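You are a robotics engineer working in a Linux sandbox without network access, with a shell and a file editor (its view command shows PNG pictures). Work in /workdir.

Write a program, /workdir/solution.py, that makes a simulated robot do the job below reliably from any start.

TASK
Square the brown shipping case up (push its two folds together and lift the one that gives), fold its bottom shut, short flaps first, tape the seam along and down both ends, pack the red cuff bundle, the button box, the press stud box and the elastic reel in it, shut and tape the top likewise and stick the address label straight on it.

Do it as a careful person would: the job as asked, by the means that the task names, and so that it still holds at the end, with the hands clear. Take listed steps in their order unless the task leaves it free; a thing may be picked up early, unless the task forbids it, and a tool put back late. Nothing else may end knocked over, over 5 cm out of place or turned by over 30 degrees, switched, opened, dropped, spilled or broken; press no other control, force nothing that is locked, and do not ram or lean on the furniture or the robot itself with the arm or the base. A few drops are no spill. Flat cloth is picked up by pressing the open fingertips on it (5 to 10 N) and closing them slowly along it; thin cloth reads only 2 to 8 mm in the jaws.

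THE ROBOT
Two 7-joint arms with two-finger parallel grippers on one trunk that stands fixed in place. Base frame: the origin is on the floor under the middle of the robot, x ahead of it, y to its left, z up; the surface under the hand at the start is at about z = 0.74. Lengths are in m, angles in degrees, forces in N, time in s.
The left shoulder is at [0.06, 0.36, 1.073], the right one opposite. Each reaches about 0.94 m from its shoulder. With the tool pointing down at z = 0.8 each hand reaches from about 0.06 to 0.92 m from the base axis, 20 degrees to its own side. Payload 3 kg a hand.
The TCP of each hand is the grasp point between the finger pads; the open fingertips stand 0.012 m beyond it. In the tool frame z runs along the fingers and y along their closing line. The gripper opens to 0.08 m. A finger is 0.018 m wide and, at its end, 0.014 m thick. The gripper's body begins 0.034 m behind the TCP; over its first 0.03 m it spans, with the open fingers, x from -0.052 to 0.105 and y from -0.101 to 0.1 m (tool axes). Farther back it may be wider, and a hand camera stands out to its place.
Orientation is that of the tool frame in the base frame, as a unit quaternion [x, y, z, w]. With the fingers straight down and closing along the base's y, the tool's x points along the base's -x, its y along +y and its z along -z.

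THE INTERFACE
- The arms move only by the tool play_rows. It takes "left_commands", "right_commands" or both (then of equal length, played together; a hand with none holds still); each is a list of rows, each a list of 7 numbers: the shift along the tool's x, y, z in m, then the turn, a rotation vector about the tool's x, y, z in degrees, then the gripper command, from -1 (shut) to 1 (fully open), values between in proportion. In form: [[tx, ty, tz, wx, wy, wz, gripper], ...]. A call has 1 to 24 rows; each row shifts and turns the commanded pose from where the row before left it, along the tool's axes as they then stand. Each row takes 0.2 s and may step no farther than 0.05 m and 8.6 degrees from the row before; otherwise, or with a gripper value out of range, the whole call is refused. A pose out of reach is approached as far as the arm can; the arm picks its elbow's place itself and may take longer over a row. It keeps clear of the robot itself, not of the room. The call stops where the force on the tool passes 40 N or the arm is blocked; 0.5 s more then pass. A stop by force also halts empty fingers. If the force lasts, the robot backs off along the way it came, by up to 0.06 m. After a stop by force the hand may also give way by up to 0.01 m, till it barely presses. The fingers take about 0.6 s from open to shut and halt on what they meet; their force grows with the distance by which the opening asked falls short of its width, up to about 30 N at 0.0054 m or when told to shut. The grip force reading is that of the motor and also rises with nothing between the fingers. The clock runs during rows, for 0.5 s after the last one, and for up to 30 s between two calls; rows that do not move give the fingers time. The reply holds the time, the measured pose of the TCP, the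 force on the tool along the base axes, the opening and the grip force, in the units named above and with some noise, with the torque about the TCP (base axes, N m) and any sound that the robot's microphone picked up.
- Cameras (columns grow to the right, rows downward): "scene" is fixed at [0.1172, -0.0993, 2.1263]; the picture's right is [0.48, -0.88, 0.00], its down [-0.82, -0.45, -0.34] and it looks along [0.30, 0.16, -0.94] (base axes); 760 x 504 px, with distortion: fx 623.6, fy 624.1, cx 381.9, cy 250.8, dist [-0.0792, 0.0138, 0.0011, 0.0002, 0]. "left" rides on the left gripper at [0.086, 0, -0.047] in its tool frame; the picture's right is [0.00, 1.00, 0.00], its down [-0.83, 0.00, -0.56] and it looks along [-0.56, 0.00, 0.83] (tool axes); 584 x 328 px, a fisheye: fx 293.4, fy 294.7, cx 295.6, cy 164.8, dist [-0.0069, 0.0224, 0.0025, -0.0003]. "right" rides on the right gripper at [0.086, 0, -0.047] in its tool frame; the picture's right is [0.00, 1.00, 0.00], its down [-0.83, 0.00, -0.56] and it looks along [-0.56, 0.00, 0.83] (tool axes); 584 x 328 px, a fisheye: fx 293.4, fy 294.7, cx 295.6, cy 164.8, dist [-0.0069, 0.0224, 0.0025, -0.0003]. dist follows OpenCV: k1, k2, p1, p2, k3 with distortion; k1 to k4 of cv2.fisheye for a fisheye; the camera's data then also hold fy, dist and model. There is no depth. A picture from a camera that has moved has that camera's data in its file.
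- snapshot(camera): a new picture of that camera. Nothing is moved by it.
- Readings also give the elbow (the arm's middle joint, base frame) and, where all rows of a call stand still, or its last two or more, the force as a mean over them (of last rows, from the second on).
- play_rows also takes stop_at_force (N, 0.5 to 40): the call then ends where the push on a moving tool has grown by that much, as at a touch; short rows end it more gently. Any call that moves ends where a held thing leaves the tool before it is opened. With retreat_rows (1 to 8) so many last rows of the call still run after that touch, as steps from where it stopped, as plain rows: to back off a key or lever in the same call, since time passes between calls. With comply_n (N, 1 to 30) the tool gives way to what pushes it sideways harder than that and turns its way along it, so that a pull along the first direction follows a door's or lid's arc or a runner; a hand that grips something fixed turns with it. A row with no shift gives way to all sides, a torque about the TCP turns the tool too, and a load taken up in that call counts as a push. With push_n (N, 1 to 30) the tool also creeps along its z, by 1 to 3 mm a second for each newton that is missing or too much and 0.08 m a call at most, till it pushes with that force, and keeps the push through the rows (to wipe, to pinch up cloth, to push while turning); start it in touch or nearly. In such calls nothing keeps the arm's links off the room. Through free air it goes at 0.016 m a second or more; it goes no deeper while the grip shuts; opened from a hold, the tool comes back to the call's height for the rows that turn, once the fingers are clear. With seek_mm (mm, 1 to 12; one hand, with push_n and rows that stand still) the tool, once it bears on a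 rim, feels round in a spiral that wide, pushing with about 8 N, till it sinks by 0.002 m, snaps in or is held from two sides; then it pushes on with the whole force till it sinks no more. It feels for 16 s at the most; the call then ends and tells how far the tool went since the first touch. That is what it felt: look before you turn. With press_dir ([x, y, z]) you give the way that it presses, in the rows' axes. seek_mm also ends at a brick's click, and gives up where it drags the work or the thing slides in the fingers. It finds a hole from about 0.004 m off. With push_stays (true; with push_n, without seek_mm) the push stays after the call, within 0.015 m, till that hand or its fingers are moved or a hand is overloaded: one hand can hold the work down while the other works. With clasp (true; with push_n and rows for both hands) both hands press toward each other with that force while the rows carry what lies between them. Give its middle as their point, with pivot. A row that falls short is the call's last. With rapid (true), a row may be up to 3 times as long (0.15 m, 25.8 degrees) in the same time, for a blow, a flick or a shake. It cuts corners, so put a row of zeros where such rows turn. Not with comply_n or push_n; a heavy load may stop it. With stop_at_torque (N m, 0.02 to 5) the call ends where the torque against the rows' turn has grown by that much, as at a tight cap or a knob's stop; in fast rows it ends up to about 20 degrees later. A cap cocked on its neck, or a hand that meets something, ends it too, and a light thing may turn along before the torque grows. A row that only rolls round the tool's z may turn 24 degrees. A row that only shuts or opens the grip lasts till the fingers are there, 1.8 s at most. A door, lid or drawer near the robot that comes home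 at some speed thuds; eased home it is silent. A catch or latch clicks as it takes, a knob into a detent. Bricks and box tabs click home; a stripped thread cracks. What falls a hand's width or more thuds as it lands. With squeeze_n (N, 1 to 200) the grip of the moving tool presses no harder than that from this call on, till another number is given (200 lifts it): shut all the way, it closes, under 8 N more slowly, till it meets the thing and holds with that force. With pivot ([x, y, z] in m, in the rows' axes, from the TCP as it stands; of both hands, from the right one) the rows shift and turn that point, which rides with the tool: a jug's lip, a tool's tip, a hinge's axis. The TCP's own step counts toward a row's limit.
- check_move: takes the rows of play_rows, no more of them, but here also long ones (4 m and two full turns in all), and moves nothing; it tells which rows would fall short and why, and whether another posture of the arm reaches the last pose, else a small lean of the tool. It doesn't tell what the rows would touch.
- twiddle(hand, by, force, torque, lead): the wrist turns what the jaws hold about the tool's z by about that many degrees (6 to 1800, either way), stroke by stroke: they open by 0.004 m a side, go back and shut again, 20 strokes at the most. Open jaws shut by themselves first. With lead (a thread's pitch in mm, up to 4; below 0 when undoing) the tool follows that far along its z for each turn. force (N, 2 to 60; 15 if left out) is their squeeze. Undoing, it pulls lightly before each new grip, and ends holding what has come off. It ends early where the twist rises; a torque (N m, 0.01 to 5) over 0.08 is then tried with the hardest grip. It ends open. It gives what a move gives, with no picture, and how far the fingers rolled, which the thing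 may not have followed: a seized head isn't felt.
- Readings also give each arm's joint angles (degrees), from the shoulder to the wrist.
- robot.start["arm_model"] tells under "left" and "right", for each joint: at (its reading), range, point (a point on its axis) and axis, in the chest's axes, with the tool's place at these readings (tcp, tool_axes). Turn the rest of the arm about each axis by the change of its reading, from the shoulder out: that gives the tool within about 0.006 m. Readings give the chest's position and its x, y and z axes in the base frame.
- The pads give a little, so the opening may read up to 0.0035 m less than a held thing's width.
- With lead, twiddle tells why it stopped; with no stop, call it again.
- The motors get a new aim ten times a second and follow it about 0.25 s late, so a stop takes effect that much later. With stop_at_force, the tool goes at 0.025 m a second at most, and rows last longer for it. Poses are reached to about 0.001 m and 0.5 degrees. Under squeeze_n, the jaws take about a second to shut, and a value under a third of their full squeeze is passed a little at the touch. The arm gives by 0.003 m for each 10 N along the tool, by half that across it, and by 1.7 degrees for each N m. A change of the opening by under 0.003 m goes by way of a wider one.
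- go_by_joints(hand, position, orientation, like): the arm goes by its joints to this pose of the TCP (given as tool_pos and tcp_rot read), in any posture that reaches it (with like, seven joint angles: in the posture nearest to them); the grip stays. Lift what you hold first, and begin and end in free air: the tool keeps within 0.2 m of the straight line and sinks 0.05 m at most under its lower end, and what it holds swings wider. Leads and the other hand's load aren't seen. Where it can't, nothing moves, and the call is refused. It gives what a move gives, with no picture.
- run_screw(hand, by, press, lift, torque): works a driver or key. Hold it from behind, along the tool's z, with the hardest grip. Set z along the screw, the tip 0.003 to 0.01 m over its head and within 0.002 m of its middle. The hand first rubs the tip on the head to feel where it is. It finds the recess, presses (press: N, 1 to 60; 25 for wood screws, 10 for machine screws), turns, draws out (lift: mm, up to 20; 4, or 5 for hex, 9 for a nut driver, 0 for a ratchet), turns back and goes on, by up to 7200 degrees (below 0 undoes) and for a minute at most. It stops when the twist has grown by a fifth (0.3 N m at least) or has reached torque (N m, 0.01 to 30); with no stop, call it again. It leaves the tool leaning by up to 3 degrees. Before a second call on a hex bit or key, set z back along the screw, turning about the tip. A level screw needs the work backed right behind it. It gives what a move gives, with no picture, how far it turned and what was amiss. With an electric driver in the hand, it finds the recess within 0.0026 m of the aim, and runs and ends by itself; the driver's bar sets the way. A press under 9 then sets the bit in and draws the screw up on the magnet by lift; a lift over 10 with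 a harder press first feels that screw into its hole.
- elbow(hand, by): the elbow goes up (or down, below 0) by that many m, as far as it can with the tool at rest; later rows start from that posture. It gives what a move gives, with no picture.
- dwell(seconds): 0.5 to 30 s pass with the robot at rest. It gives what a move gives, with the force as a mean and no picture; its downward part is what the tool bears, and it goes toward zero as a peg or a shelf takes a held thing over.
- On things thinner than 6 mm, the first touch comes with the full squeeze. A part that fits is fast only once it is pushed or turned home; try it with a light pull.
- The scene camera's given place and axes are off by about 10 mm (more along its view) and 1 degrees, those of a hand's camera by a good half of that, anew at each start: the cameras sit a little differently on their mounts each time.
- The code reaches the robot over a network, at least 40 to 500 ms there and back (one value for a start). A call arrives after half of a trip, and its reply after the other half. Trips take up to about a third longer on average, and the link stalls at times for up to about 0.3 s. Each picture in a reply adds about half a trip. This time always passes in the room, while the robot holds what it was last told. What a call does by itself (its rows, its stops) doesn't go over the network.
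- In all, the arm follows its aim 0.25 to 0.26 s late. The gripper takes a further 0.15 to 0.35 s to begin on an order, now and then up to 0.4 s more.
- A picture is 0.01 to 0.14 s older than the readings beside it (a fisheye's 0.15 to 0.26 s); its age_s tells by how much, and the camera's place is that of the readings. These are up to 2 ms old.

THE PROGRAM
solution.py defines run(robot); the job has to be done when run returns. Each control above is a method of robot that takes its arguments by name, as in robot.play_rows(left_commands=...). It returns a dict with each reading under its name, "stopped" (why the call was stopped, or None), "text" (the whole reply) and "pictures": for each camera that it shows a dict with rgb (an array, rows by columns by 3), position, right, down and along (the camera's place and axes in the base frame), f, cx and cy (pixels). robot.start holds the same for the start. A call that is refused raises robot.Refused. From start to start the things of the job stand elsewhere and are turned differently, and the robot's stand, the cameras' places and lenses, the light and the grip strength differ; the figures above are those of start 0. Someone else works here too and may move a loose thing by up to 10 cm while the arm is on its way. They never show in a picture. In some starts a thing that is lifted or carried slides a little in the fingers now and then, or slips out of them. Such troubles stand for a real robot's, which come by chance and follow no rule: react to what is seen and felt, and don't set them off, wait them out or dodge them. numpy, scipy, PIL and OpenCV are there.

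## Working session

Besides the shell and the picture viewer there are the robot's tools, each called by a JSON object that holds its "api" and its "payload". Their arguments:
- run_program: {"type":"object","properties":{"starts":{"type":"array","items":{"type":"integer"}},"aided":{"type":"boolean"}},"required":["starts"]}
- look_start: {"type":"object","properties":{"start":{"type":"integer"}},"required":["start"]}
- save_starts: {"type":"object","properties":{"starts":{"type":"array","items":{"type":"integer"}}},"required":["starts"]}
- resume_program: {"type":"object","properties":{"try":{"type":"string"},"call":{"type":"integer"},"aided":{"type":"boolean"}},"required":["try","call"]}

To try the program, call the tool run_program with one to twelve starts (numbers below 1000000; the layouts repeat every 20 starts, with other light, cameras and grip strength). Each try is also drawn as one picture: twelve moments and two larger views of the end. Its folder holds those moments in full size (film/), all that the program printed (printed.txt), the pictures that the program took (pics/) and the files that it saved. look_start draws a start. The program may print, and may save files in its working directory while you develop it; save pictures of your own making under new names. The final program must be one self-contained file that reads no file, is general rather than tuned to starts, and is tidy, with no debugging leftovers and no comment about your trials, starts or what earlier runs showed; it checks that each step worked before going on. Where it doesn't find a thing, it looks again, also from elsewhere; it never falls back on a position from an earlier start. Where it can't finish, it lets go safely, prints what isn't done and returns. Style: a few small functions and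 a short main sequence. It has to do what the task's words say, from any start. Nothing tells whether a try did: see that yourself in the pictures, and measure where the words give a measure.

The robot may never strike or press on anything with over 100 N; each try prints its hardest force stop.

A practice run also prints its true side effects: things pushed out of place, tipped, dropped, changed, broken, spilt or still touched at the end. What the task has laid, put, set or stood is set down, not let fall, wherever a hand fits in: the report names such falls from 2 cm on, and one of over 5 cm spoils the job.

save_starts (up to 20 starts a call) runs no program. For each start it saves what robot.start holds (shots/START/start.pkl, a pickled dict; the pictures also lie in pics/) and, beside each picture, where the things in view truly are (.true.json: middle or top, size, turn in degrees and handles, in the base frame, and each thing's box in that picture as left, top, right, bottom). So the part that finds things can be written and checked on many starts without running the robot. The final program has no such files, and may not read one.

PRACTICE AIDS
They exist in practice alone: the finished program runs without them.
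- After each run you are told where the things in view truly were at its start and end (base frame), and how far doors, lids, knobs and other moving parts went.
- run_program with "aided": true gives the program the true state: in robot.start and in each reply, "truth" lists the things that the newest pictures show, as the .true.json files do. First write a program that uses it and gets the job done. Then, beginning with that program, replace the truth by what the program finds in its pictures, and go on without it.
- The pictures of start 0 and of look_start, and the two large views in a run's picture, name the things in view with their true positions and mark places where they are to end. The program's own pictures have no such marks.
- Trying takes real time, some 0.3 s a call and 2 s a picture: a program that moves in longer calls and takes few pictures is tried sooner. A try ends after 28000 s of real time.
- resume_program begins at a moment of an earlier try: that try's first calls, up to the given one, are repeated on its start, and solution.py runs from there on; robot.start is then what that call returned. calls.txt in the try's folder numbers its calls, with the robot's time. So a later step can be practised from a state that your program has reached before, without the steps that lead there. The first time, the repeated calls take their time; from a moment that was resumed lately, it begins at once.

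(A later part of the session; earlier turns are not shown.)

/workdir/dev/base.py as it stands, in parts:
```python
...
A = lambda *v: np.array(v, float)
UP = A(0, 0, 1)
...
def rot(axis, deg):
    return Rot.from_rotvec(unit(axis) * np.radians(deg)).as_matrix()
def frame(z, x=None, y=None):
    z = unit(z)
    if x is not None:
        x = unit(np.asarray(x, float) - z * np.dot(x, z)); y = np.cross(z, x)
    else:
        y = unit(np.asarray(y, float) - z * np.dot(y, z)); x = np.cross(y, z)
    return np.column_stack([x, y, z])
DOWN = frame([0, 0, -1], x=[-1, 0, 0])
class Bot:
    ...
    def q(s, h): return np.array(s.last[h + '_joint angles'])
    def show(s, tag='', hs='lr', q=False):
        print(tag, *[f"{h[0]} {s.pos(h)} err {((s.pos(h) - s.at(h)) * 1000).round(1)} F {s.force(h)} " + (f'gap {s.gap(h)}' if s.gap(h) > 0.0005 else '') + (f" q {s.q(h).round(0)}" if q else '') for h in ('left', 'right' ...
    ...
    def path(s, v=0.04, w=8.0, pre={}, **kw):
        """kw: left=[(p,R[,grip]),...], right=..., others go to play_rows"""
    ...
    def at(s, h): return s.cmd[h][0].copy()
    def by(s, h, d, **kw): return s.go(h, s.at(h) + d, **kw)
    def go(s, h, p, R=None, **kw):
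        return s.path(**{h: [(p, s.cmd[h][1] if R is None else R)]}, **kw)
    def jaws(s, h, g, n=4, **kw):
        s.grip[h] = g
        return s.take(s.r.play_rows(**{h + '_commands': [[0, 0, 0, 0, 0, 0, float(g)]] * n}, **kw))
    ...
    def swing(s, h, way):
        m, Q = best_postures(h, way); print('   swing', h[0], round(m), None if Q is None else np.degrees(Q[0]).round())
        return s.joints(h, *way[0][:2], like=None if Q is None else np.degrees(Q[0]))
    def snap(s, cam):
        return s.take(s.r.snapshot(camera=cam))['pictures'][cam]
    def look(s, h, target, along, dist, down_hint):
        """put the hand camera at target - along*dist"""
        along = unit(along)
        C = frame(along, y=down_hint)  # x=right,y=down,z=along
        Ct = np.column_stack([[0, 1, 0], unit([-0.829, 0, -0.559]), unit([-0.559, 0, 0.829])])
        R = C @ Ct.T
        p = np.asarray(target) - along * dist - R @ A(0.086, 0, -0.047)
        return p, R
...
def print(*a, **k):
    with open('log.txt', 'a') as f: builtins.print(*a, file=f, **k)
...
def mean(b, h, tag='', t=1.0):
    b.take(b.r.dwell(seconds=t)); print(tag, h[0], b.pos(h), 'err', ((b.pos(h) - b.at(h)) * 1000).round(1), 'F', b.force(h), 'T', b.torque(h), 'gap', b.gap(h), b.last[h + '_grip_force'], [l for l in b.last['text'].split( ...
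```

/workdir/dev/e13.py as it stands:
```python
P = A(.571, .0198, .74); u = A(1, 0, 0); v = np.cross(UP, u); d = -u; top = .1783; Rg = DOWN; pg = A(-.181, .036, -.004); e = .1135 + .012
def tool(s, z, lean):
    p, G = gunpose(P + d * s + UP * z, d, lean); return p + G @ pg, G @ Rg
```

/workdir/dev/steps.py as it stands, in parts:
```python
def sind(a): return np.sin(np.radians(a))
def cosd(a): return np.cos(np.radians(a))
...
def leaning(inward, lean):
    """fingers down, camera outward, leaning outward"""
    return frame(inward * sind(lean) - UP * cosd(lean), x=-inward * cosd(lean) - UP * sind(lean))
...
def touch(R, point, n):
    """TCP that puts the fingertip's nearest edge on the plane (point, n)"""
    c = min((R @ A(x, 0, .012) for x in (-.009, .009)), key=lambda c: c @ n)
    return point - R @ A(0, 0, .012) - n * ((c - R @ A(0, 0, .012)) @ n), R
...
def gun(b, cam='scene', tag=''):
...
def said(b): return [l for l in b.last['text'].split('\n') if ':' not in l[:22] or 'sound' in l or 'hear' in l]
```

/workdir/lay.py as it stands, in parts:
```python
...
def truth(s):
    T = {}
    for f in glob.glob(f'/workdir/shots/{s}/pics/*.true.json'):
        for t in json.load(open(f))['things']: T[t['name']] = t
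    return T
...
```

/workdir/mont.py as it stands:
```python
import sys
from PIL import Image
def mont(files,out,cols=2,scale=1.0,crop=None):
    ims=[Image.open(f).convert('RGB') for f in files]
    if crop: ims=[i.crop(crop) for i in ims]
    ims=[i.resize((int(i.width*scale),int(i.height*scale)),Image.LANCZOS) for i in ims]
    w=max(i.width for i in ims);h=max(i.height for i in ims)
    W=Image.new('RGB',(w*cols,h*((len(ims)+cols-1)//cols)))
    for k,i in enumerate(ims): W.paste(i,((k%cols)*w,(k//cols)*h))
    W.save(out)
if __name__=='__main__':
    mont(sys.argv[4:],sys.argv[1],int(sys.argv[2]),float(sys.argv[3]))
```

View /workdir/v/a.png

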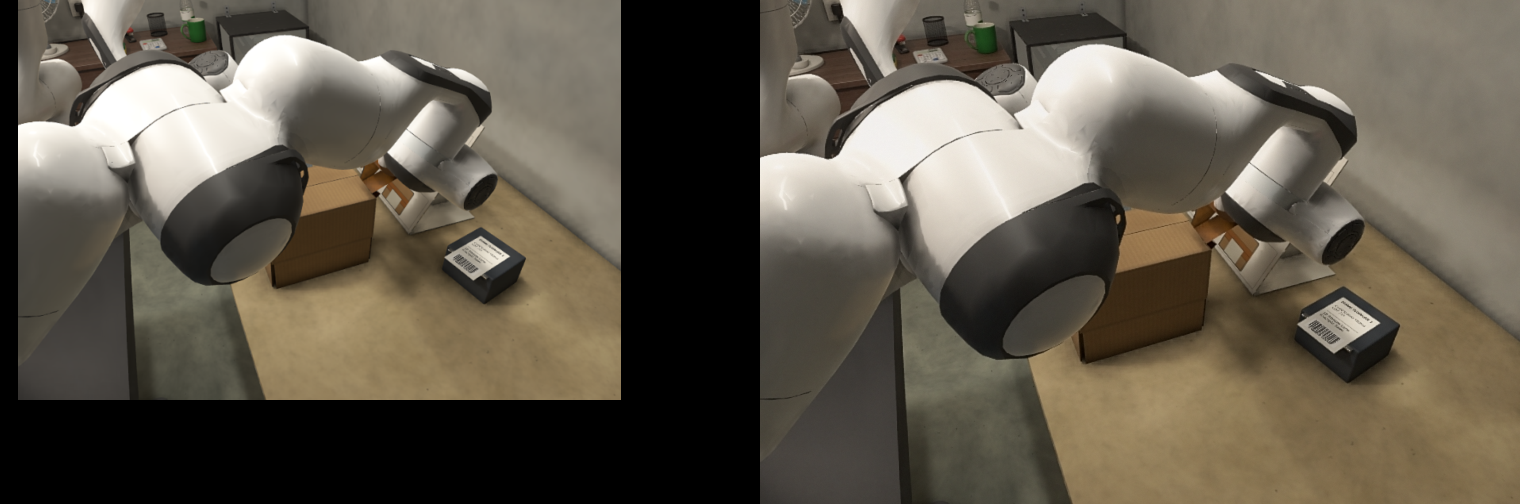

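```bash
cd /workdir && cat > dev/e13b.py <<'E'
def run(robot):
    b = Bot(robot); b.grip = dict(right=-1, left=.75)
    RL = leaning(u, 20); hp = touch(RL, P + d * .065 + UP * top, UP)[0]
    mean(b, 'left', 'now'); b.go('left', hp - UP * .007); mean(b, 'left', 'hold')
    def step(W, tag):
        b.path(right=[tool(*w) for w in W], v=.004, w=2); print(tag, said(b)); mean(b, 'right', '   ', .5); gun(b, 'left')
    k = .0045
    step([(-e + k, top - .05, -5)], 'press')
    step([(-e + k, top - .025, -5)], 'up')
    step([(-e + k, top, -5)], 'up')
    step([(-.1135 - (.012 - k) * cosd(a), top + (.012 - .003) * sind(a), -5) for a in (30, 60, 90)], 'corner')
    step([(-.09, top + .009, 0)], 'top')
    step([(-.06, top + .009, 5)], 'top')
    step([(-.04, top + .008, 10)], 'top'); gun(b)
E
cat dev/base.py dev/ik.py dev/steps.py dev/e13.py dev/e13b.py > solution.py
```

```text
(no output)
```

{"api": "resume_program", "payload": {"try": "runs/026_start15", "call": 149, "aided": true}}

```text
start 15: the program ran to its end; ended at 387 s after 25 calls; force stops 0; side effects: parcel back bottom is still touched; parcel front bottom is still touched; parcel gun is still touched; picture: runs/027_start15/film.png
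truly, at the start (base frame, m): brown shipping case middle [0.522, 0.045, 0.742], turned -101.0 degrees; red cuff bundle middle [0.52, 0.424, 0.762], turned 75.0 degrees; brown shipping case inside top [0.478, 0.053, 0.818], turned -101.0 degrees; button box middle [0.642, 0.388, 0.762], turned 159.0 degrees; press stud box middle [0.666, 0.469, 0.764], turned 167.0 degrees; elastic reel middle [0.537, 0.509, 0.766], turned 73.0 degrees; address label middle [0.853, -0.194, 0.815], turned -78.0 degrees; brown shipping case back bottom flap middle [0.407, -0.086, 0.751], turned to 0.0 degrees (shut 90.0, open 0.0); brown shipping case right bottom flap middle [0.404, -0.121, 0.744], turned to -0.0 degrees (shut 90.0, open 0.0); brown shipping case back wall middle [0.494, -0.102, 0.751], turned to 178.0 degrees (shut 90.0, open 0.0); brown shipping case right wall middle [0.487, -0.137, 0.744], turned to 2.0 degrees (shut 90.0, open 0.0); brown shipping case front bottom flap middle [0.435, 0.062, 0.742], turned to 0.0 degrees (shut 90.0, open 0.0); brown shipping case left bottom flap middle [0.445, 0.095, 0.748], turned to 0.0 degrees (shut 90.0, open 0.0); brown shipping case left wall middle [0.529, 0.08, 0.748], turned to 2.0 degrees (shut 90.0, open 0.0); brown shipping case back top flap middle [0.581, -0.119, 0.751], turned to 0.0 degrees (shut 90.0, open 0.0); grey trims tray middle [0.587, 0.448, 0.748], turned 73.0 degrees
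truly, at the end (base frame, m): brown shipping case middle [0.572, -0.058, 0.866], turned 0.0 degrees; red cuff bundle middle [0.52, 0.424, 0.762], turned 75.0 degrees; brown shipping case inside top [0.572, 0.019, 0.911], turned 0.0 degrees; button box middle [0.642, 0.388, 0.762], turned 159.0 degrees; press stud box middle [0.666, 0.469, 0.764], turned 167.0 degrees; elastic reel middle [0.537, 0.509, 0.766], turned 73.0 degrees; address label middle [0.853, -0.194, 0.815], turned -78.0 degrees; brown shipping case left bottom flap middle [0.499, 0.018, 0.913], turned to 90.3 degrees (shut 90.0, open 0.0); red tape gun middle [0.638, 0.021, 1.078], turned -1.0 degrees; brown shipping case left wall middle [0.461, 0.019, 0.866], turned to 89.1 degrees (shut 90.0, open 0.0); brown shipping case front bottom flap middle [0.572, -0.02, 0.917], turned to 90.3 degrees (shut 90.0, open 0.0); brown shipping case back bottom flap middle [0.574, 0.058, 0.917], turned to 90.3 degrees (shut 90.0, open 0.0); brown shipping case back wall middle [0.574, 0.096, 0.866], turned to 90.9 degrees (shut 90.0, open 0.0); brown shipping case right bottom flap middle [0.646, 0.019, 0.913], turned to 90.3 degrees (shut 90.0, open 0.0); brown shipping case left top flap middle [0.46, 0.019, 0.781], turned to -1.1 degrees (shut 90.0, open 0.0); brown shipping case front top flap middle [0.572, -0.057, 0.778], turned to 1.0 degrees (shut 90.0, open 0.0)
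truly, parts that move: brown shipping case back bottom flap turns from 90 (shut) to 0 (open) degrees: 0 at the start, 0 to 90.3 on the way, 90.3 at the end; brown shipping case right bottom flap turns from 90 (shut) to 0 (open) degrees: -0 at the start, -0 to 90.3 on the way, 90.3 at the end; brown shipping case back wall turns from 90 (shut) to 0 (open) degrees: 178 at the start, 90.8 to 178 on the way, 90.9 at the end; brown shipping case right wall turns from 90 (shut) to 0 (open) degrees: 2 at the start, 2 to 89.1 on the way, 89.1 at the end; brown shipping case front bottom flap turns from 90 (shut) to 0 (open) degrees: 0 at the start, 0 to 90.3 on the way, 90.3 at the end; brown shipping case left bottom flap turns from 90 (shut) to 0 (open) degrees: 0 at the start, 0 to 90.3 on the way, 90.3 at the end; brown shipping case left wall turns from 90 (shut) to 0 (open) degrees: 2 at the start, 2 to 89.2 on the way, 89.1 at the end; brown shipping case back top flap turns from 90 (shut) to 0 (open) degrees: 0 at the start, -0.3 to 0.1 on the way, -0.3 at the end
```

```bash
cd /workdir && ./lg 1 300; tail -1 runs/027_start15/calls.txt; python mont.py v/a.png 2 1.2 $(ls runs/027_start15/pics/*left.png | tail -4)
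```

```text
now l [0.5016 0.0177 0.9368] err [0. 0. 0.] F [-1.  0.  9.] T [0.05 0.04 0.03] gap 0.0696 0.0 []
hold l [0.5017 0.0179 0.9328] err [-0.2 -1.9  7.1] F [-2.  -0.1 23.1] T [ 0.28  0.17 -0.02] gap 0.0691 0.2 []
press ["right joints allow a turn about the tool's z of: [60.0, -270.0]", 'heard: rip']
    r [0.7441 0.023  1.0456] err [ 0.5 -0.8  0.1] F [ 3.7  0.6 -3.5] T [ 0.05 -0.61 -0.09] gap 0.0221 23.4 []
  gun in tool [-0.037  0.018 -0.004] case [0.571, -0.058, 0.866] 0.0 90 90.3 90.3
up ["right joints allow a turn about the tool's z of: [50.0, -270.0]"]
    r [0.7443 0.0226 1.07  ] err [ 0.7 -1.2 -0.5] F [ 2.8  0.3 -3.8] T [ 0.01 -0.49 -0.03] gap 0.022 23.3 []
  gun in tool [-0.038  0.018 -0.003] case [0.571, -0.058, 0.866] 0.0 90 90.3 90.3
up ["right joints allow a turn about the tool's z of: [50.0, -270.0]"]
    r [0.7431 0.0231 1.0952] err [-0.5 -0.7 -0.3] F [ 3.4  0.1 -2.8] T [ 0.03 -0.33  0.  ] gap 0.022 23.2 []
  gun in tool [-0.038  0.018 -0.003] case [0.571, -0.058, 0.866] 0.0 90 90.3 90.3
corner ["right joints allow a turn about the tool's z of: [50.0, -270.0]"]
    r [0.7371 0.0241 1.1043] err [ 1.   0.3 -0.2] F [ 0.4 -0.5 -3.7] T [-0.01  0.04  0.03] gap 0.0217 22.8 []
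  gun in tool [-0.038  0.018 -0.003] case [0.571, -0.058, 0.866] 0.0 90 90.3 90.3
top ["right joints allow a turn about the tool's z of: [60.0, -260.0]", 'heard: rip, rip']
    r [0.6978 0.024  1.1094] err [0.8 0.2 1.1] F [ 0.1  0.2 -0.5] T [0.03 0.13 0.02] gap 0.0217 23.3 []
  gun in tool [-0.038  0.018 -0.004] case [0.572, -0.058, 0.866] 0.0 90 90.3 90.3
top ["right joints allow a turn about the tool's z of: [70.0, -250.0]", 'heard: rip']
    r [0.651  0.0245 1.1119] err [-0.1  0.7  1.2] F [-0.1  0.  -0.3] T [0.   0.15 0.  ] gap 0.0217 22.9 []
  gun in tool [-0.038  0.017 -0.003] case [0.572, -0.058, 0.866] 0.0 90 90.3 90.3
top ["right joints allow a turn about the tool's z of: [80.0, -240.0]", 'heard: rip']
    r [0.6148 0.0248 1.1128] err [-0.2  1.   2. ] F [0.7 0.2 3.1] T [ 0.05  0.03 -0.01] gap 0.0217 22.8 []
  gun in tool [-0.038  0.017 -0.003] case [0.572, -0.058, 0.866] 0.0 90 90.3 90.3
  gun in tool [-0.038  0.017 -0.003] case [0.572, -0.058, 0.866] 0.0 90 90.3 90.3
174 386.7 s snapshot
```

View /workdir/v/a.png

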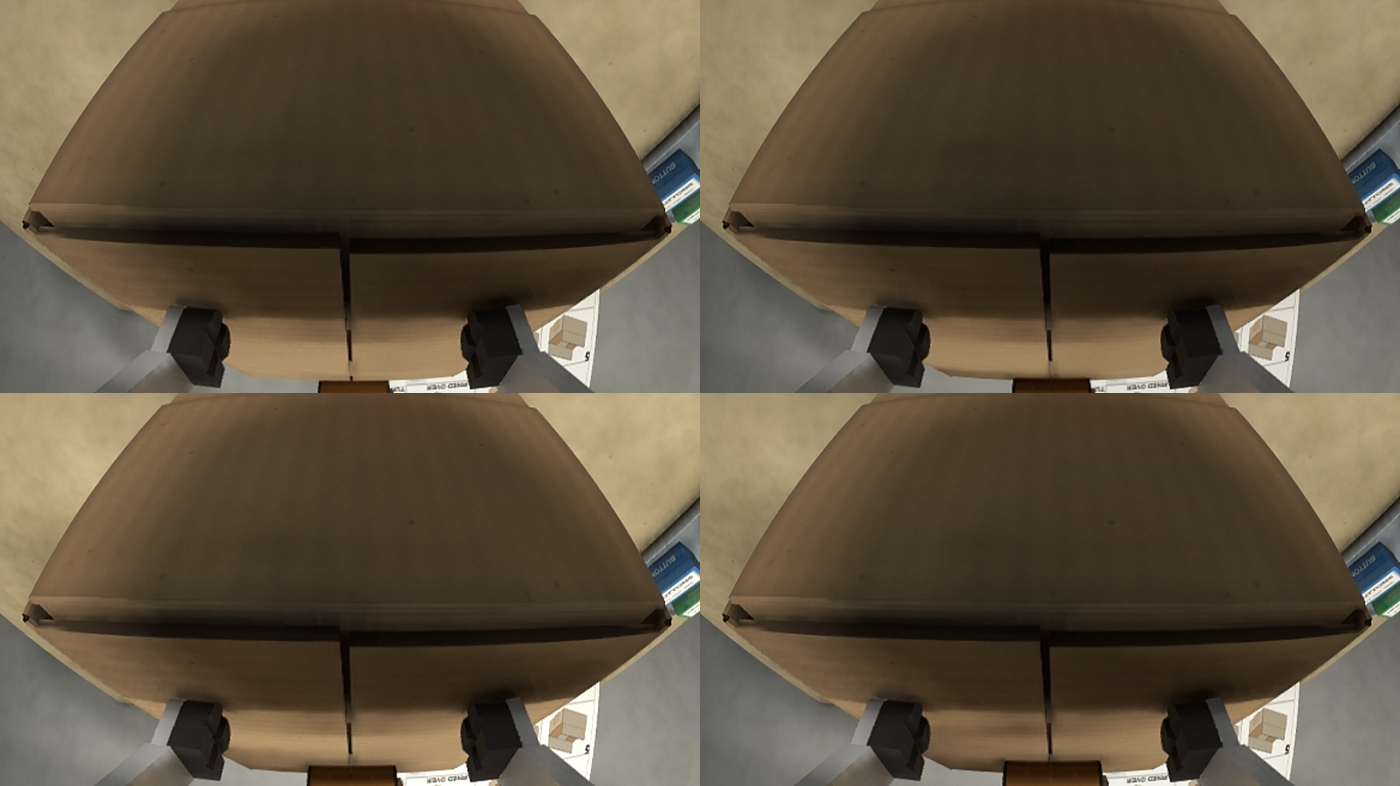

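```bash
cd /workdir
sed -i "s/def said(b): .*/def said(b): return [l for l in b.last['text'].split('\\\\n') if ':' not in l[:22] and 'allow a' not in l or 'hear' in l]/" dev/steps.py
cat > dev/e13c.py <<'E'
def run(robot):
    b = Bot(robot); b.grip = dict(right=-1, left=.75)
    def step(W, tag):
        b.path(right=[tool(*w) for w in W], v=.004, w=2); print(tag, said(b), b.q('right').round()); mean(b, 'right', '   ', .5); gun(b)
    step([(-.04, top + .006, 10)], 'press')
    b.by('left', UP * .03, v=.005); gun(b, 'left')
    RL = leaning(-v, 40); hp = touch(RL, P + v * .058 + UP * top, UP)[0]; b.grip['left'] = 1
    b.path(left=[(b.at('left') + v * .15 + UP * .03, b.cmd['left'][1]), (hp + v * .1 + UP * .06, RL), (hp + UP * .02, RL)]); b.go('left', hp - UP * .006, v=.005); mean(b, 'left', 'hold')
    step([(.03, top + .008, 10)], 'top')
    step([(.08, top + .008, 20)], 'top')
    step([(.1135, top + .008, 35)], 'top')
    k = .0045
    step([(.1135 + (.012 - k) * cosd(a), top + .008 * sind(a), 52 - a / 90 * 17) for a in (60, 30, 0)], 'corner')
    step([(e - k, top - .025, 52)], 'down')
    step([(e - k, top - .05, 52)], 'down')
    for a in (45, 40, 35, 30, 25, 20): step([(e - k, top - .05, a)], f'cut {a}')
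E
cat dev/base.py dev/ik.py dev/steps.py dev/e13.py dev/e13c.py > solution.py
```

```text
(no output)
```

{"api": "resume_program", "payload": {"try": "runs/027_start15", "call": 174, "aided": true}}

```text
start 15: the program ran to its end; ended at 450 s after 44 calls; force stops 1, the hardest at 43 N; side effects: parcel back bottom is still touched; parcel gun is still touched; picture: runs/028_start15/film.png
truly, at the start (base frame, m): brown shipping case middle [0.522, 0.045, 0.742], turned -101.0 degrees; red cuff bundle middle [0.52, 0.424, 0.762], turned 75.0 degrees; brown shipping case inside top [0.478, 0.053, 0.818], turned -101.0 degrees; button box middle [0.642, 0.388, 0.762], turned 159.0 degrees; press stud box middle [0.666, 0.469, 0.764], turned 167.0 degrees; elastic reel middle [0.537, 0.509, 0.766], turned 73.0 degrees; address label middle [0.853, -0.194, 0.815], turned -78.0 degrees; brown shipping case back bottom flap middle [0.407, -0.086, 0.751], turned to 0.0 degrees (shut 90.0, open 0.0); brown shipping case right bottom flap middle [0.404, -0.121, 0.744], turned to -0.0 degrees (shut 90.0, open 0.0); brown shipping case back wall middle [0.494, -0.102, 0.751], turned to 178.0 degrees (shut 90.0, open 0.0); brown shipping case right wall middle [0.487, -0.137, 0.744], turned to 2.0 degrees (shut 90.0, open 0.0); brown shipping case front bottom flap middle [0.435, 0.062, 0.742], turned to 0.0 degrees (shut 90.0, open 0.0); brown shipping case left bottom flap middle [0.445, 0.095, 0.748], turned to 0.0 degrees (shut 90.0, open 0.0); brown shipping case left wall middle [0.529, 0.08, 0.748], turned to 2.0 degrees (shut 90.0, open 0.0); brown shipping case back top flap middle [0.581, -0.119, 0.751], turned to 0.0 degrees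 (shut 90.0, open 0.0); grey trims tray middle [0.587, 0.448, 0.748], turned 73.0 degrees
truly, at the end (base frame, m): brown shipping case middle [0.581, -0.056, 0.866], turned 2.0 degrees; red cuff bundle middle [0.52, 0.424, 0.762], turned 75.0 degrees; brown shipping case inside top [0.579, 0.02, 0.911], turned 2.0 degrees; button box middle [0.642, 0.388, 0.762], turned 159.0 degrees; press stud box middle [0.666, 0.469, 0.764], turned 167.0 degrees; elastic reel middle [0.537, 0.509, 0.766], turned 73.0 degrees; address label middle [0.853, -0.194, 0.815], turned -78.0 degrees; brown shipping case back bottom flap middle [0.58, 0.059, 0.917], turned to 90.1 degrees (shut 90.0, open 0.0); red tape gun middle [0.447, 0.021, 1.021], turned 1.0 degrees; brown shipping case back wall middle [0.578, 0.097, 0.866], turned to 90.9 degrees (shut 90.0, open 0.0); brown shipping case left bottom flap middle [0.506, 0.018, 0.913], turned to 89.9 degrees (shut 90.0, open 0.0); brown shipping case right bottom flap middle [0.653, 0.023, 0.913], turned to 89.9 degrees (shut 90.0, open 0.0); brown shipping case front bottom flap middle [0.58, -0.018, 0.917], turned to 90.2 degrees (shut 90.0, open 0.0); brown shipping case left wall middle [0.468, 0.017, 0.866], turned to 89.1 degrees (shut 90.0, open 0.0); brown shipping case right wall middle [0.692, 0.024, 0.866], turned to 89.1 degrees (shut 90.0, open 0.0); brown shipping case left top flap middle [0.467, 0.017, 0.781], turned to -1.0 degrees (shut 90.0, open 0.0)
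truly, parts that move: brown shipping case back bottom flap turns from 90 (shut) to 0 (open) degrees: 0 at the start, 0 to 90.3 on the way, 90.1 at the end; brown shipping case right bottom flap turns from 90 (shut) to 0 (open) degrees: -0 at the start, -0 to 90.3 on the way, 89.9 at the end; brown shipping case back wall turns from 90 (shut) to 0 (open) degrees: 178 at the start, 90.9 to 178 on the way, 90.9 at the end; brown shipping case right wall turns from 90 (shut) to 0 (open) degrees: 2 at the start, 2 to 89.1 on the way, 89.1 at the end; brown shipping case front bottom flap turns from 90 (shut) to 0 (open) degrees: 0 at the start, 0 to 90.3 on the way, 90.2 at the end; brown shipping case left bottom flap turns from 90 (shut) to 0 (open) degrees: 0 at the start, 0 to 90.3 on the way, 89.9 at the end; brown shipping case left wall turns from 90 (shut) to 0 (open) degrees: 2 at the start, 2 to 89.1 on the way, 89.1 at the end; brown shipping case back top flap turns from 90 (shut) to 0 (open) degrees: 0 at the start, 0 to 0 on the way, 0 at the end
```

```bash
cd /workdir && ./lg 1 200; tail -1 runs/028_start15/calls.txt; python mont.py v/a.png 2 1 $(ls runs/028_start15/pics/*scene.png | tail -9 | sed -n '1p;3p;6p;9p')
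```

```text
press [] [ -7.  20.  31. 112.  97.  67.  38.]
    r [0.6147 0.024  1.1129] err [-0.3  0.2  4.1] F [-0.8  0.6 10.9] T [-0.05  0.34  0.  ] gap 0.0221 23.1 []
  gun in tool [-0.038  0.017 -0.003] case [0.572, -0.058, 0.866] 0.0 90 90.3 90.3
  gun in tool [-0.039  0.018 -0.003] case [0.572, -0.057, 0.866] 0.0 90 90.3 90.3
   !! ['stopped in row 6 (left hand): the force on the tool passed its limit at 43 N (the readings are from after the stop); the commanded pose is now the measured one']
hold l [0.573  0.0879 0.9339] err [0.  0.2 0. ] F [-0.7  0.   5.3] T [-0.02  0.03  0.03] gap 0.0799 0.0 []
top ['heard: rip, rip, rip'] [ -8.   9.  32. 125. 103.  70.  34.]
    r [0.5453 0.0236 1.1128] err [ 0.3 -0.2  2. ] F [ 1.3 -0.3  5.6] T [-0.09 -0.06  0.01] gap 0.022 23.0 []
  gun in tool [-0.038  0.017 -0.004] case [0.572, -0.058, 0.866] 0.0 90 90.3 90.3
top ['heard: rip, rip, rip'] [ -7.  -5.  34. 140. 111.  74.  21.]
    r [0.4633 0.0231 1.1098] err [ 0.4 -0.7  1.1] F [ 0.7 -0.2  3.5] T [-0.07 -0.22 -0.01] gap 0.0221 23.2 []
  gun in tool [-0.037  0.018 -0.003] case [0.572, -0.058, 0.866] 0.0 90 90.3 90.3
top ['heard: rip'] [ -3. -16.  35. 153. 119.  77.   5.]
    r [0.3829 0.023  1.0942] err [-0.3 -0.8 -1. ] F [-1.7  0.1 -1.2] T [-0.01  0.41 -0.04] gap 0.0219 22.9 []
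  gun in tool [-0.038  0.018 -0.003] case [0.572, -0.058, 0.866] 0.0 90 90.3 90.3
corner [] [ -1. -20.  40. 161. 127.  79. -17.]
    r [0.3288 0.0231 1.057 ] err [-0.7 -0.7 -1.1] F [-0.5  0.4 -3.7] T [0.02 0.29 0.  ] gap 0.0219 23.0 []
  gun in tool [-0.038  0.017 -0.004] case [0.572, -0.058, 0.866] 0.0 90 90.3 90.3
down ['heard: rip'] [ -3. -14.  40. 161. 126.  79. -22.]
    r [0.3288 0.0227 1.0321] err [-0.7 -1.1 -1. ] F [-0.5  0.1 -4.2] T [ 0.    0.49 -0.03] gap 0.0219 23.0 []
  gun in tool [-0.038  0.017 -0.004] case [0.573, -0.057, 0.866] 0.0 90 90.2 90.3
down [] [ -4.  -8.  41. 160. 125.  79. -28.]
    r [0.3291 0.0221 1.0061] err [-0.4 -1.7 -2. ] F [-1.7  0.4 -4.5] T [ 0.04  0.52 -0.04] gap 0.0219 23.5 []
  gun in tool [-0.038  0.017 -0.004] case [0.574, -0.057, 0.866] 0.0 90 90.2 90.3
cut 45 [] [ -4.  -8.  39. 158. 124.  78. -18.]
    r [0.3468 0.0227 1.0197] err [-0.7 -1.1 -2. ] F [-1.7  0.5 -4.3] T [ 0.    0.45 -0.03] gap 0.0219 22.7 []
  gun in tool [-0.038  0.017 -0.004] case [0.574, -0.057, 0.866] 0.0 90 90.2 90.3
cut 40 ['heard: snap'] [ -5.  -8.  38. 156. 122.  78. -12.]
    r [0.3605 0.0224 1.0289] err [-0.7 -1.4 -1.2] F [-2.2 -0.8 -4.7] T [ 0.04  0.61 -0.07] gap 0.022 23.1 []
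  gun in tool [-0.039  0.017 -0.004] case [0.575, -0.057, 0.866] 1.0 90 90.2 90.3
cut 35 [] [ -5.  -7.  38. 154. 120.  77.  -5.]
    r [0.3742 0.0235 1.0365] err [-1.5 -0.3 -0.7] F [-3.6  0.5 -2.8] T [ 0.    0.65 -0.04] gap 0.0221 23.2 []
  gun in tool [-0.038  0.017 -0.004] case [0.575, -0.057, 0.866] 1.0 90 90.2 90.2
cut 30 [] [ -6.  -5.  37. 151. 118.  76.   1.]
    r [0.3906 0.0231 1.0419] err [-0.1 -0.7 -1.2] F [-3.9 -1.2 -2.2] T [-0.02  0.74  0.05] gap 0.0226 23.0 []
  gun in tool [-0.039  0.016 -0.003] case [0.577, -0.057, 0.866] 1.0 90 90.1 90.2
cut 25 [] [ -6.  -4.  36. 149. 116.  76.   6.]
    r [0.4047 0.0238 1.0483] err [-1.4  0.   0.7] F [-6.6 -1.4  0.2] T [0.04 0.71 0.06] gap 0.0226 22.4 []
  gun in tool [-0.038  0.016 -0.004] case [0.58, -0.056, 0.866] 2.0 90 90.1 90.2
cut 20 [] [ -6.  -2.  35. 147. 115.  75.  12.]
    r [0.4197 0.0238 1.0523] err [-2.2  0.   1.6] F [-7.4  0.2  4.9] T [0.05 0.74 0.08] gap 0.0228 23.1 []
  gun in tool [-0.039  0.015 -0.003] case [0.581, -0.056, 0.866] 2.0 90 90.1 90.2
218 449.8 s snapshot
```

View /workdir/v/a.png

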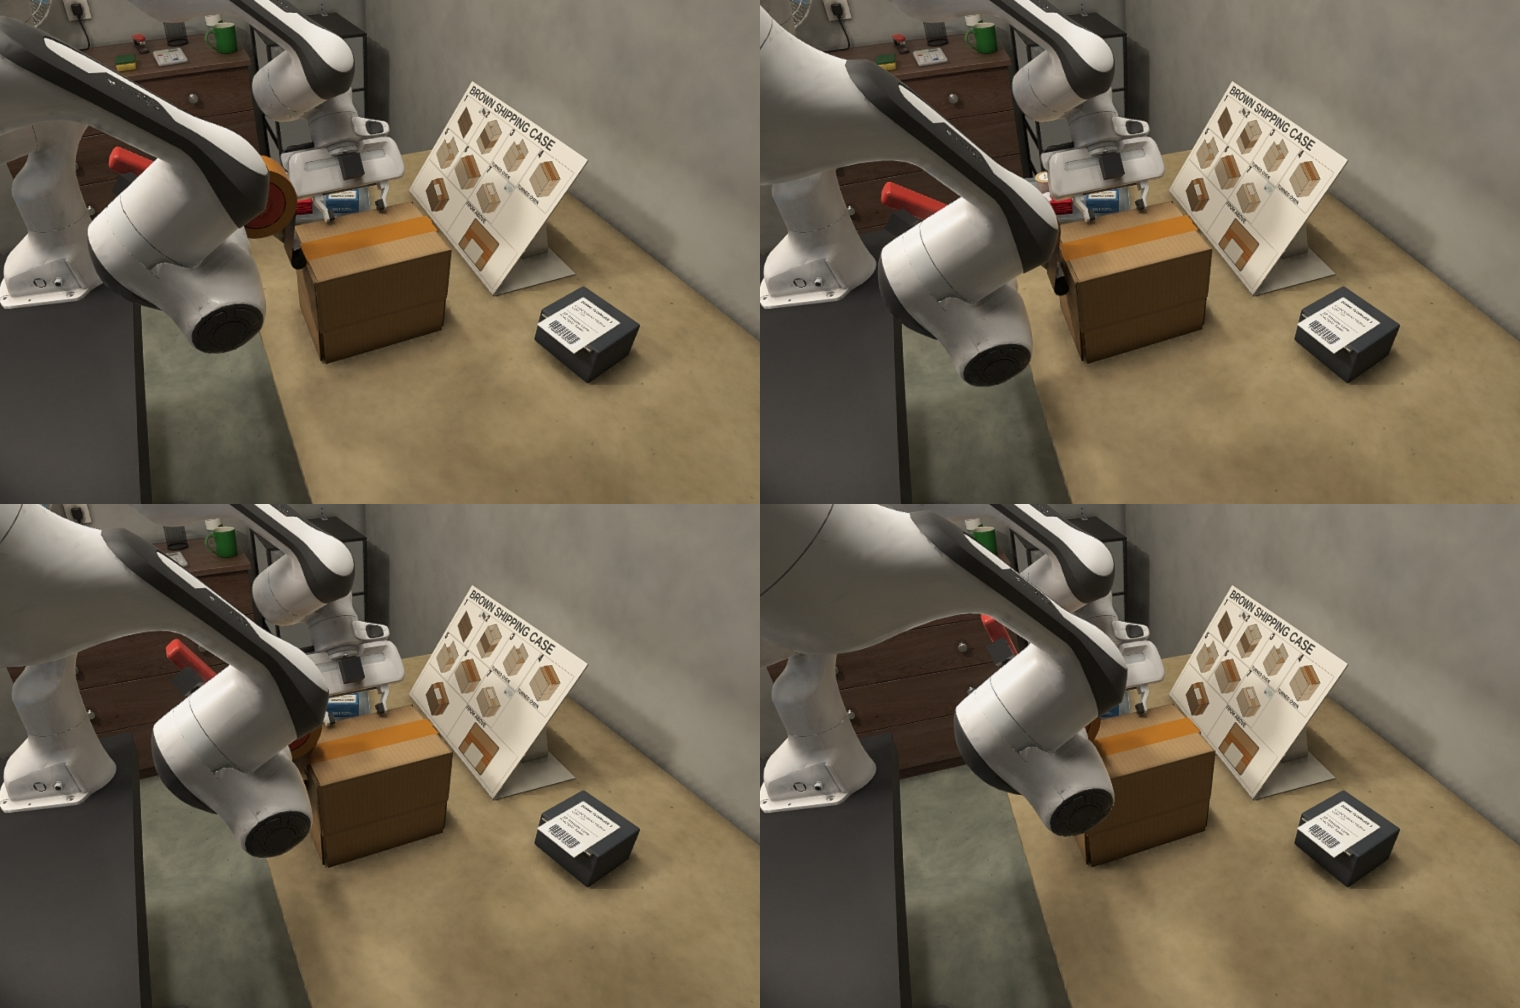

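```bash
cd /workdir
cat > dev/e13d.py <<'E'
def run(robot):
    b = Bot(robot); b.grip = dict(right=-1, left=1)
    b.path(right=[tool(e - .004, top - .05, 42), tool(e + .04, top - .04, 42), tool(e + .04, top + .1, 30)], v=.01, w=3); print(said(b)); gun(b)
    b.by('left', UP * .1); gun(b)
    b.path(right=[(A(.58, -.3, 1.2), tool(0, 0, 0)[1]), (A(.55, -.37, 1.1), rot(UP, 27) @ DOWN)], w=5); gun(b)
    C = P + UP * top
    for T, al, hint in ((C - u * .11 - UP * .02, u - UP * .8, UP), (C + u * .11 - UP * .02, -u * .8 - v * .5 - UP * .8, UP)):
        p, R = b.look('left', T, al, .2, hint)
        b.path(left=[(b.at('left') * A(1, 1, 0) + UP * 1.15, b.cmd['left'][1])])
        try:
            b.swing('left', [(p * A(1, 1, 0) + UP * 1.15, R), (p, R)]); b.go('left', p); b.snap('left')
        except robot.Refused as x: print(x)
    print(b.truth.keys())
E
cat dev/base.py dev/ik.py dev/steps.py dev/e13.py dev/e13d.py > solution.py
```

```text
(no output)
```

{"api": "resume_program", "payload": {"try": "runs/028_start15", "call": 209, "aided": true}}

```text
start 15: the program ran to its end; ended at 467 s after 14 calls; force stops 1, the hardest at 43 N; side effects: parcel gun is still touched; picture: runs/029_start15/film.png
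truly, at the start (base frame, m): brown shipping case middle [0.522, 0.045, 0.742], turned -101.0 degrees; red cuff bundle middle [0.52, 0.424, 0.762], turned 75.0 degrees; brown shipping case inside top [0.478, 0.053, 0.818], turned -101.0 degrees; button box middle [0.642, 0.388, 0.762], turned 159.0 degrees; press stud box middle [0.666, 0.469, 0.764], turned 167.0 degrees; elastic reel middle [0.537, 0.509, 0.766], turned 73.0 degrees; address label middle [0.853, -0.194, 0.815], turned -78.0 degrees; brown shipping case back bottom flap middle [0.407, -0.086, 0.751], turned to 0.0 degrees (shut 90.0, open 0.0); brown shipping case right bottom flap middle [0.404, -0.121, 0.744], turned to -0.0 degrees (shut 90.0, open 0.0); brown shipping case back wall middle [0.494, -0.102, 0.751], turned to 178.0 degrees (shut 90.0, open 0.0); brown shipping case right wall middle [0.487, -0.137, 0.744], turned to 2.0 degrees (shut 90.0, open 0.0); brown shipping case front bottom flap middle [0.435, 0.062, 0.742], turned to 0.0 degrees (shut 90.0, open 0.0); brown shipping case left bottom flap middle [0.445, 0.095, 0.748], turned to 0.0 degrees (shut 90.0, open 0.0); brown shipping case left wall middle [0.529, 0.08, 0.748], turned to 2.0 degrees (shut 90.0, open 0.0); brown shipping case back top flap middle [0.581, -0.119, 0.751], turned to 0.0 degrees (shut 90.0, open 0.0); grey trims tray middle [0.587, 0.448, 0.748], turned 73.0 degrees
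truly, at the end (base frame, m): brown shipping case middle [0.575, -0.057, 0.866], turned 1.0 degrees; red cuff bundle middle [0.52, 0.424, 0.762], turned 75.0 degrees; brown shipping case inside top [0.574, 0.02, 0.911], turned 1.0 degrees; button box middle [0.642, 0.388, 0.762], turned 159.0 degrees; press stud box middle [0.666, 0.469, 0.764], turned 167.0 degrees; elastic reel middle [0.537, 0.509, 0.766], turned 73.0 degrees; address label middle [0.853, -0.194, 0.815], turned -78.0 degrees; red tape gun middle [0.576, -0.339, 1.103], turned 27.0 degrees; brown shipping case left bottom flap middle [0.501, 0.018, 0.913], turned to 89.9 degrees (shut 90.0, open 0.0); brown shipping case left wall middle [0.463, 0.018, 0.866], turned to 89.1 degrees (shut 90.0, open 0.0); brown shipping case front bottom flap middle [0.574, -0.019, 0.917], turned to 90.2 degrees (shut 90.0, open 0.0); brown shipping case back bottom flap middle [0.575, 0.059, 0.917], turned to 90.1 degrees (shut 90.0, open 0.0); brown shipping case back wall middle [0.575, 0.097, 0.866], turned to 90.9 degrees (shut 90.0, open 0.0); brown shipping case left top flap middle [0.462, 0.018, 0.782], turned to -1.0 degrees (shut 90.0, open 0.0); brown shipping case right wall middle [0.687, 0.022, 0.866], turned to 89.1 degrees (shut 90.0, open 0.0); brown shipping case front top flap middle [0.575, -0.056, 0.778], turned to 1.0 degrees (shut 90.0, open 0.0)
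truly, parts that move: brown shipping case back bottom flap turns from 90 (shut) to 0 (open) degrees: 0 at the start, 0 to 90.3 on the way, 90.1 at the end; brown shipping case right bottom flap turns from 90 (shut) to 0 (open) degrees: -0 at the start, -0 to 90.3 on the way, 89.9 at the end; brown shipping case back wall turns from 90 (shut) to 0 (open) degrees: 178 at the start, 90.9 to 178 on the way, 90.9 at the end; brown shipping case right wall turns from 90 (shut) to 0 (open) degrees: 2 at the start, 2 to 89.1 on the way, 89.1 at the end; brown shipping case front bottom flap turns from 90 (shut) to 0 (open) degrees: 0 at the start, 0 to 90.3 on the way, 90.2 at the end; brown shipping case left bottom flap turns from 90 (shut) to 0 (open) degrees: 0 at the start, 0 to 90.3 on the way, 89.9 at the end; brown shipping case left wall turns from 90 (shut) to 0 (open) degrees: 2 at the start, 2 to 89.1 on the way, 89.1 at the end; brown shipping case back top flap turns from 90 (shut) to 0 (open) degrees: 0 at the start, 0 to 0.2 on the way, 0.2 at the end
```

```bash
cd /workdir && ./lg 1 400; tail -1 runs/029_start15/calls.txt; python mont.py v/a.png 2 1 $(ls runs/029_start15/pics/*.png | tail -4)
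```

```text
[]
  gun in tool [-0.038  0.016 -0.004] case [0.575, -0.057, 0.866] 1.0 90 90.1 90.2
  gun in tool [-0.038  0.016 -0.003] case [0.575, -0.057, 0.866] 1.0 90 90.1 90.2
  gun in tool [-0.038  0.017 -0.003] case [0.575, -0.057, 0.866] 1.0 90 90.1 90.2
   swing l 29 [ 50. -20.  -1. 132. -16.  58.  56.]
   swing l -99 None
it found no way there; nothing moved
dict_keys(['brown shipping case', 'red cuff bundle', 'brown shipping case inside', 'button box', 'press stud box', 'elastic reel', 'address label', 'red tape gun', 'brown shipping case back bottom flap', 'brown shipping case left bottom flap', 'brown shipping case front bottom flap', 'brown shipping case back wall', 'brown shipping case left wall', 'brown shipping case right wall', 'brown shipping
222 466.9 s play_rows
```

View /workdir/v/a.png

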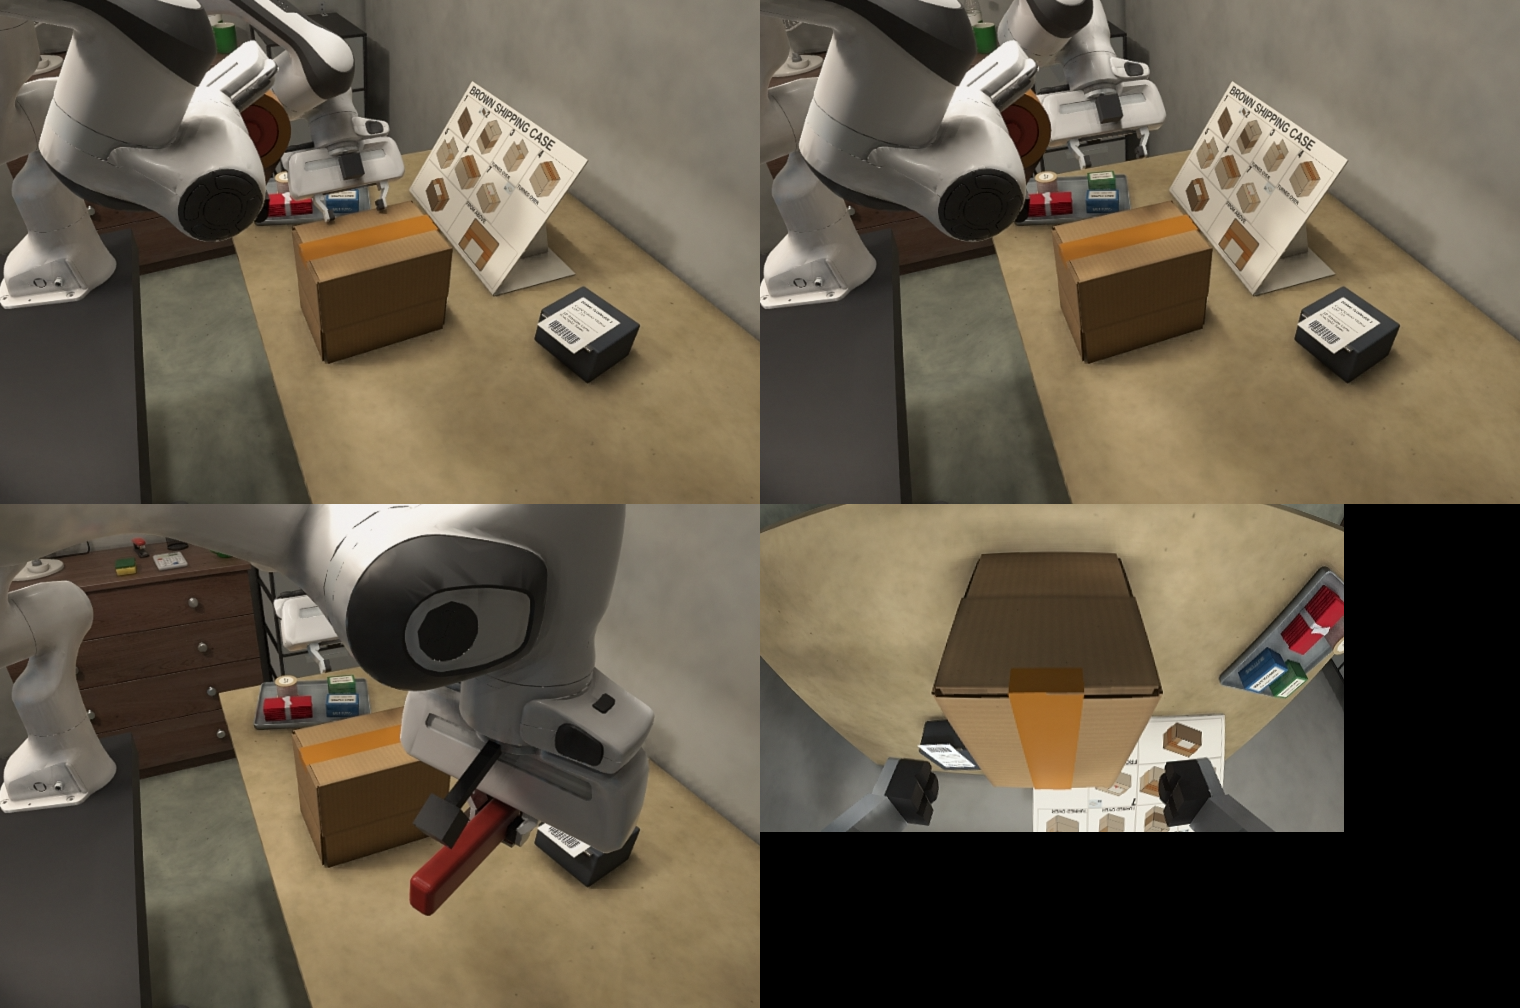

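```bash
cd /workdir
cat > dev/e13e.py <<'E'
def run(robot):
    b = Bot(robot); b.grip = dict(right=-1, left=1)
    b.swing('left', [(A(.5, .42, 1.12), DOWN)])
    R = rot(UP, 27) @ DOWN
    b.go('right', A(.579, -.397, .79), R); b.go('right', A(.579, -.397, .76), v=.004, stop_at_force=4); b.show(); b.jaws('right', .3); b.by('right', UP * .3); gun(b)
    R = frame(-UP, x=A(1, -.3, 0)); b.swing('right', [(A(.66, -.05, 1.1), R), (A(.72, 0, 1.), R)]); b.go('right', A(.72, .02, 1.)); b.snap('right')
    b.go('right', A(.74, .02, .95)); b.snap('right'); b.by('right', UP * .15)
E
cat dev/base.py dev/ik.py dev/steps.py dev/e13.py dev/e13e.py > solution.py
```

```text
(no output)
```

{"api": "resume_program", "payload": {"try": "runs/029_start15", "call": 222, "aided": true}}

```text
start 15: the program ran to its end; ended at 487 s after 12 calls; force stops 0; side effects: none; picture: runs/030_start15/film.png
truly, at the start (base frame, m): brown shipping case middle [0.522, 0.045, 0.742], turned -101.0 degrees; red cuff bundle middle [0.52, 0.424, 0.762], turned 75.0 degrees; brown shipping case inside top [0.478, 0.053, 0.818], turned -101.0 degrees; button box middle [0.642, 0.388, 0.762], turned 159.0 degrees; press stud box middle [0.666, 0.469, 0.764], turned 167.0 degrees; elastic reel middle [0.537, 0.509, 0.766], turned 73.0 degrees; address label middle [0.853, -0.194, 0.815], turned -78.0 degrees; brown shipping case back bottom flap middle [0.407, -0.086, 0.751], turned to 0.0 degrees (shut 90.0, open 0.0); brown shipping case right bottom flap middle [0.404, -0.121, 0.744], turned to -0.0 degrees (shut 90.0, open 0.0); brown shipping case back wall middle [0.494, -0.102, 0.751], turned to 178.0 degrees (shut 90.0, open 0.0); brown shipping case right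 wall middle [0.487, -0.137, 0.744], turned to 2.0 degrees (shut 90.0, open 0.0); brown shipping case front bottom flap middle [0.435, 0.062, 0.742], turned to 0.0 degrees (shut 90.0, open 0.0); brown shipping case left bottom flap middle [0.445, 0.095, 0.748], turned to 0.0 degrees (shut 90.0, open 0.0); brown shipping case left wall middle [0.529, 0.08, 0.748], turned to 2.0 degrees (shut 90.0, open 0.0); brown shipping case back top flap middle [0.581, -0.119, 0.751], turned to 0.0 degrees (shut 90.0, open 0.0); grey trims tray middle [0.587, 0.448, 0.748], turned 73.0 degrees
truly, at the end (base frame, m): brown shipping case middle [0.575, -0.057, 0.866], turned 1.0 degrees; red cuff bundle middle [0.52, 0.424, 0.762], turned 75.0 degrees; brown shipping case inside top [0.574, 0.02, 0.911], turned 1.0 degrees; button box middle [0.642, 0.388, 0.762], turned 159.0 degrees; press stud box middle [0.666, 0.469, 0.764], turned 167.0 degrees; elastic reel middle [0.537, 0.509, 0.766], turned 73.0 degrees; address label middle [0.853, -0.194, 0.815], turned -78.0 degrees; brown shipping case right bottom flap middle [0.648, 0.022, 0.913], turned to 89.9 degrees (shut 90.0, open 0.0); brown shipping case right wall middle [0.687, 0.022, 0.866], turned to 89.1 degrees (shut 90.0, open 0.0); brown shipping case back bottom flap middle [0.575, 0.059, 0.917], turned to 90.1 degrees (shut 90.0, open 0.0); brown shipping case front bottom flap middle [0.574, -0.019, 0.917], turned to 90.2 degrees (shut 90.0, open 0.0); brown shipping case back wall middle [0.575, 0.097, 0.866], turned to 90.9 degrees (shut 90.0, open 0.0); brown shipping case left bottom flap middle [0.501, 0.018, 0.913], turned to 89.9 degrees (shut 90.0, open 0.0); brown shipping case right top flap middle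 [0.686, 0.022, 0.782], turned to 0.6 degrees (shut 90.0, open 0.0); brown shipping case left wall middle [0.463, 0.018, 0.866], turned to 89.1 degrees (shut 90.0, open 0.0); shipping case leaflet middle [0.911, 0.192, 0.873], turned -92.0 degrees
truly, parts that move: brown shipping case back bottom flap turns from 90 (shut) to 0 (open) degrees: 0 at the start, 0 to 90.2 on the way, 90.1 at the end; brown shipping case right bottom flap turns from 90 (shut) to 0 (open) degrees: -0 at the start, -0 to 89.9 on the way, 89.9 at the end; brown shipping case back wall turns from 90 (shut) to 0 (open) degrees: 178 at the start, 90.9 to 178 on the way, 90.9 at the end; brown shipping case right wall turns from 90 (shut) to 0 (open) degrees: 2 at the start, 2 to 89.1 on the way, 89.1 at the end; brown shipping case front bottom flap turns from 90 (shut) to 0 (open) degrees: 0 at the start, 0 to 90.2 on the way, 90.2 at the end; brown shipping case left bottom flap turns from 90 (shut) to 0 (open) degrees: 0 at the start, 0 to 89.9 on the way, 89.9 at the end; brown shipping case left wall turns from 90 (shut) to 0 (open) degrees: 2 at the start, 2 to 89.1 on the way, 89.1 at the end; brown shipping case back top flap turns from 90 (shut) to 0 (open) degrees: 0 at the start, 0 to 0.2 on the way, 0.2 at the end
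```

```bash
cd /workdir && ./lg 1 400; tail -1 runs/030_start15/calls.txt; python mont.py v/a.png 2 1.2 $(ls runs/030_start15/pics/*.png | tail -2)
```

```text
   swing l 42 [ -3. -20.  -5. 132.  -2.  67.  -6.]
 l [0.5    0.4197 1.1202] err [ 0.  -0.3  0.2] F [ 0.8 -0.5 -0.3] gap 0.0798 r [ 0.5796 -0.3964  0.7657] err [0. 0. 0.] F [ 1.3 -0.1 -3. ] gap 0.0219 stopped in row 8 (right hand): the force on the tool changed
  gun in tool [-0.035  0.018  0.296] case [0.575, -0.057, 0.866] 1.0 90 90.2 90.1
   swing r 57 [  25.   22.    3.   84.   -1.   74. -135.]
   !! ['right hand out of reach, approached as far as the arm can: row 4 (row 4: the arm is stretched; short by 0.027 m and 0.0 degrees)']
234 486.4 s play_rows
```

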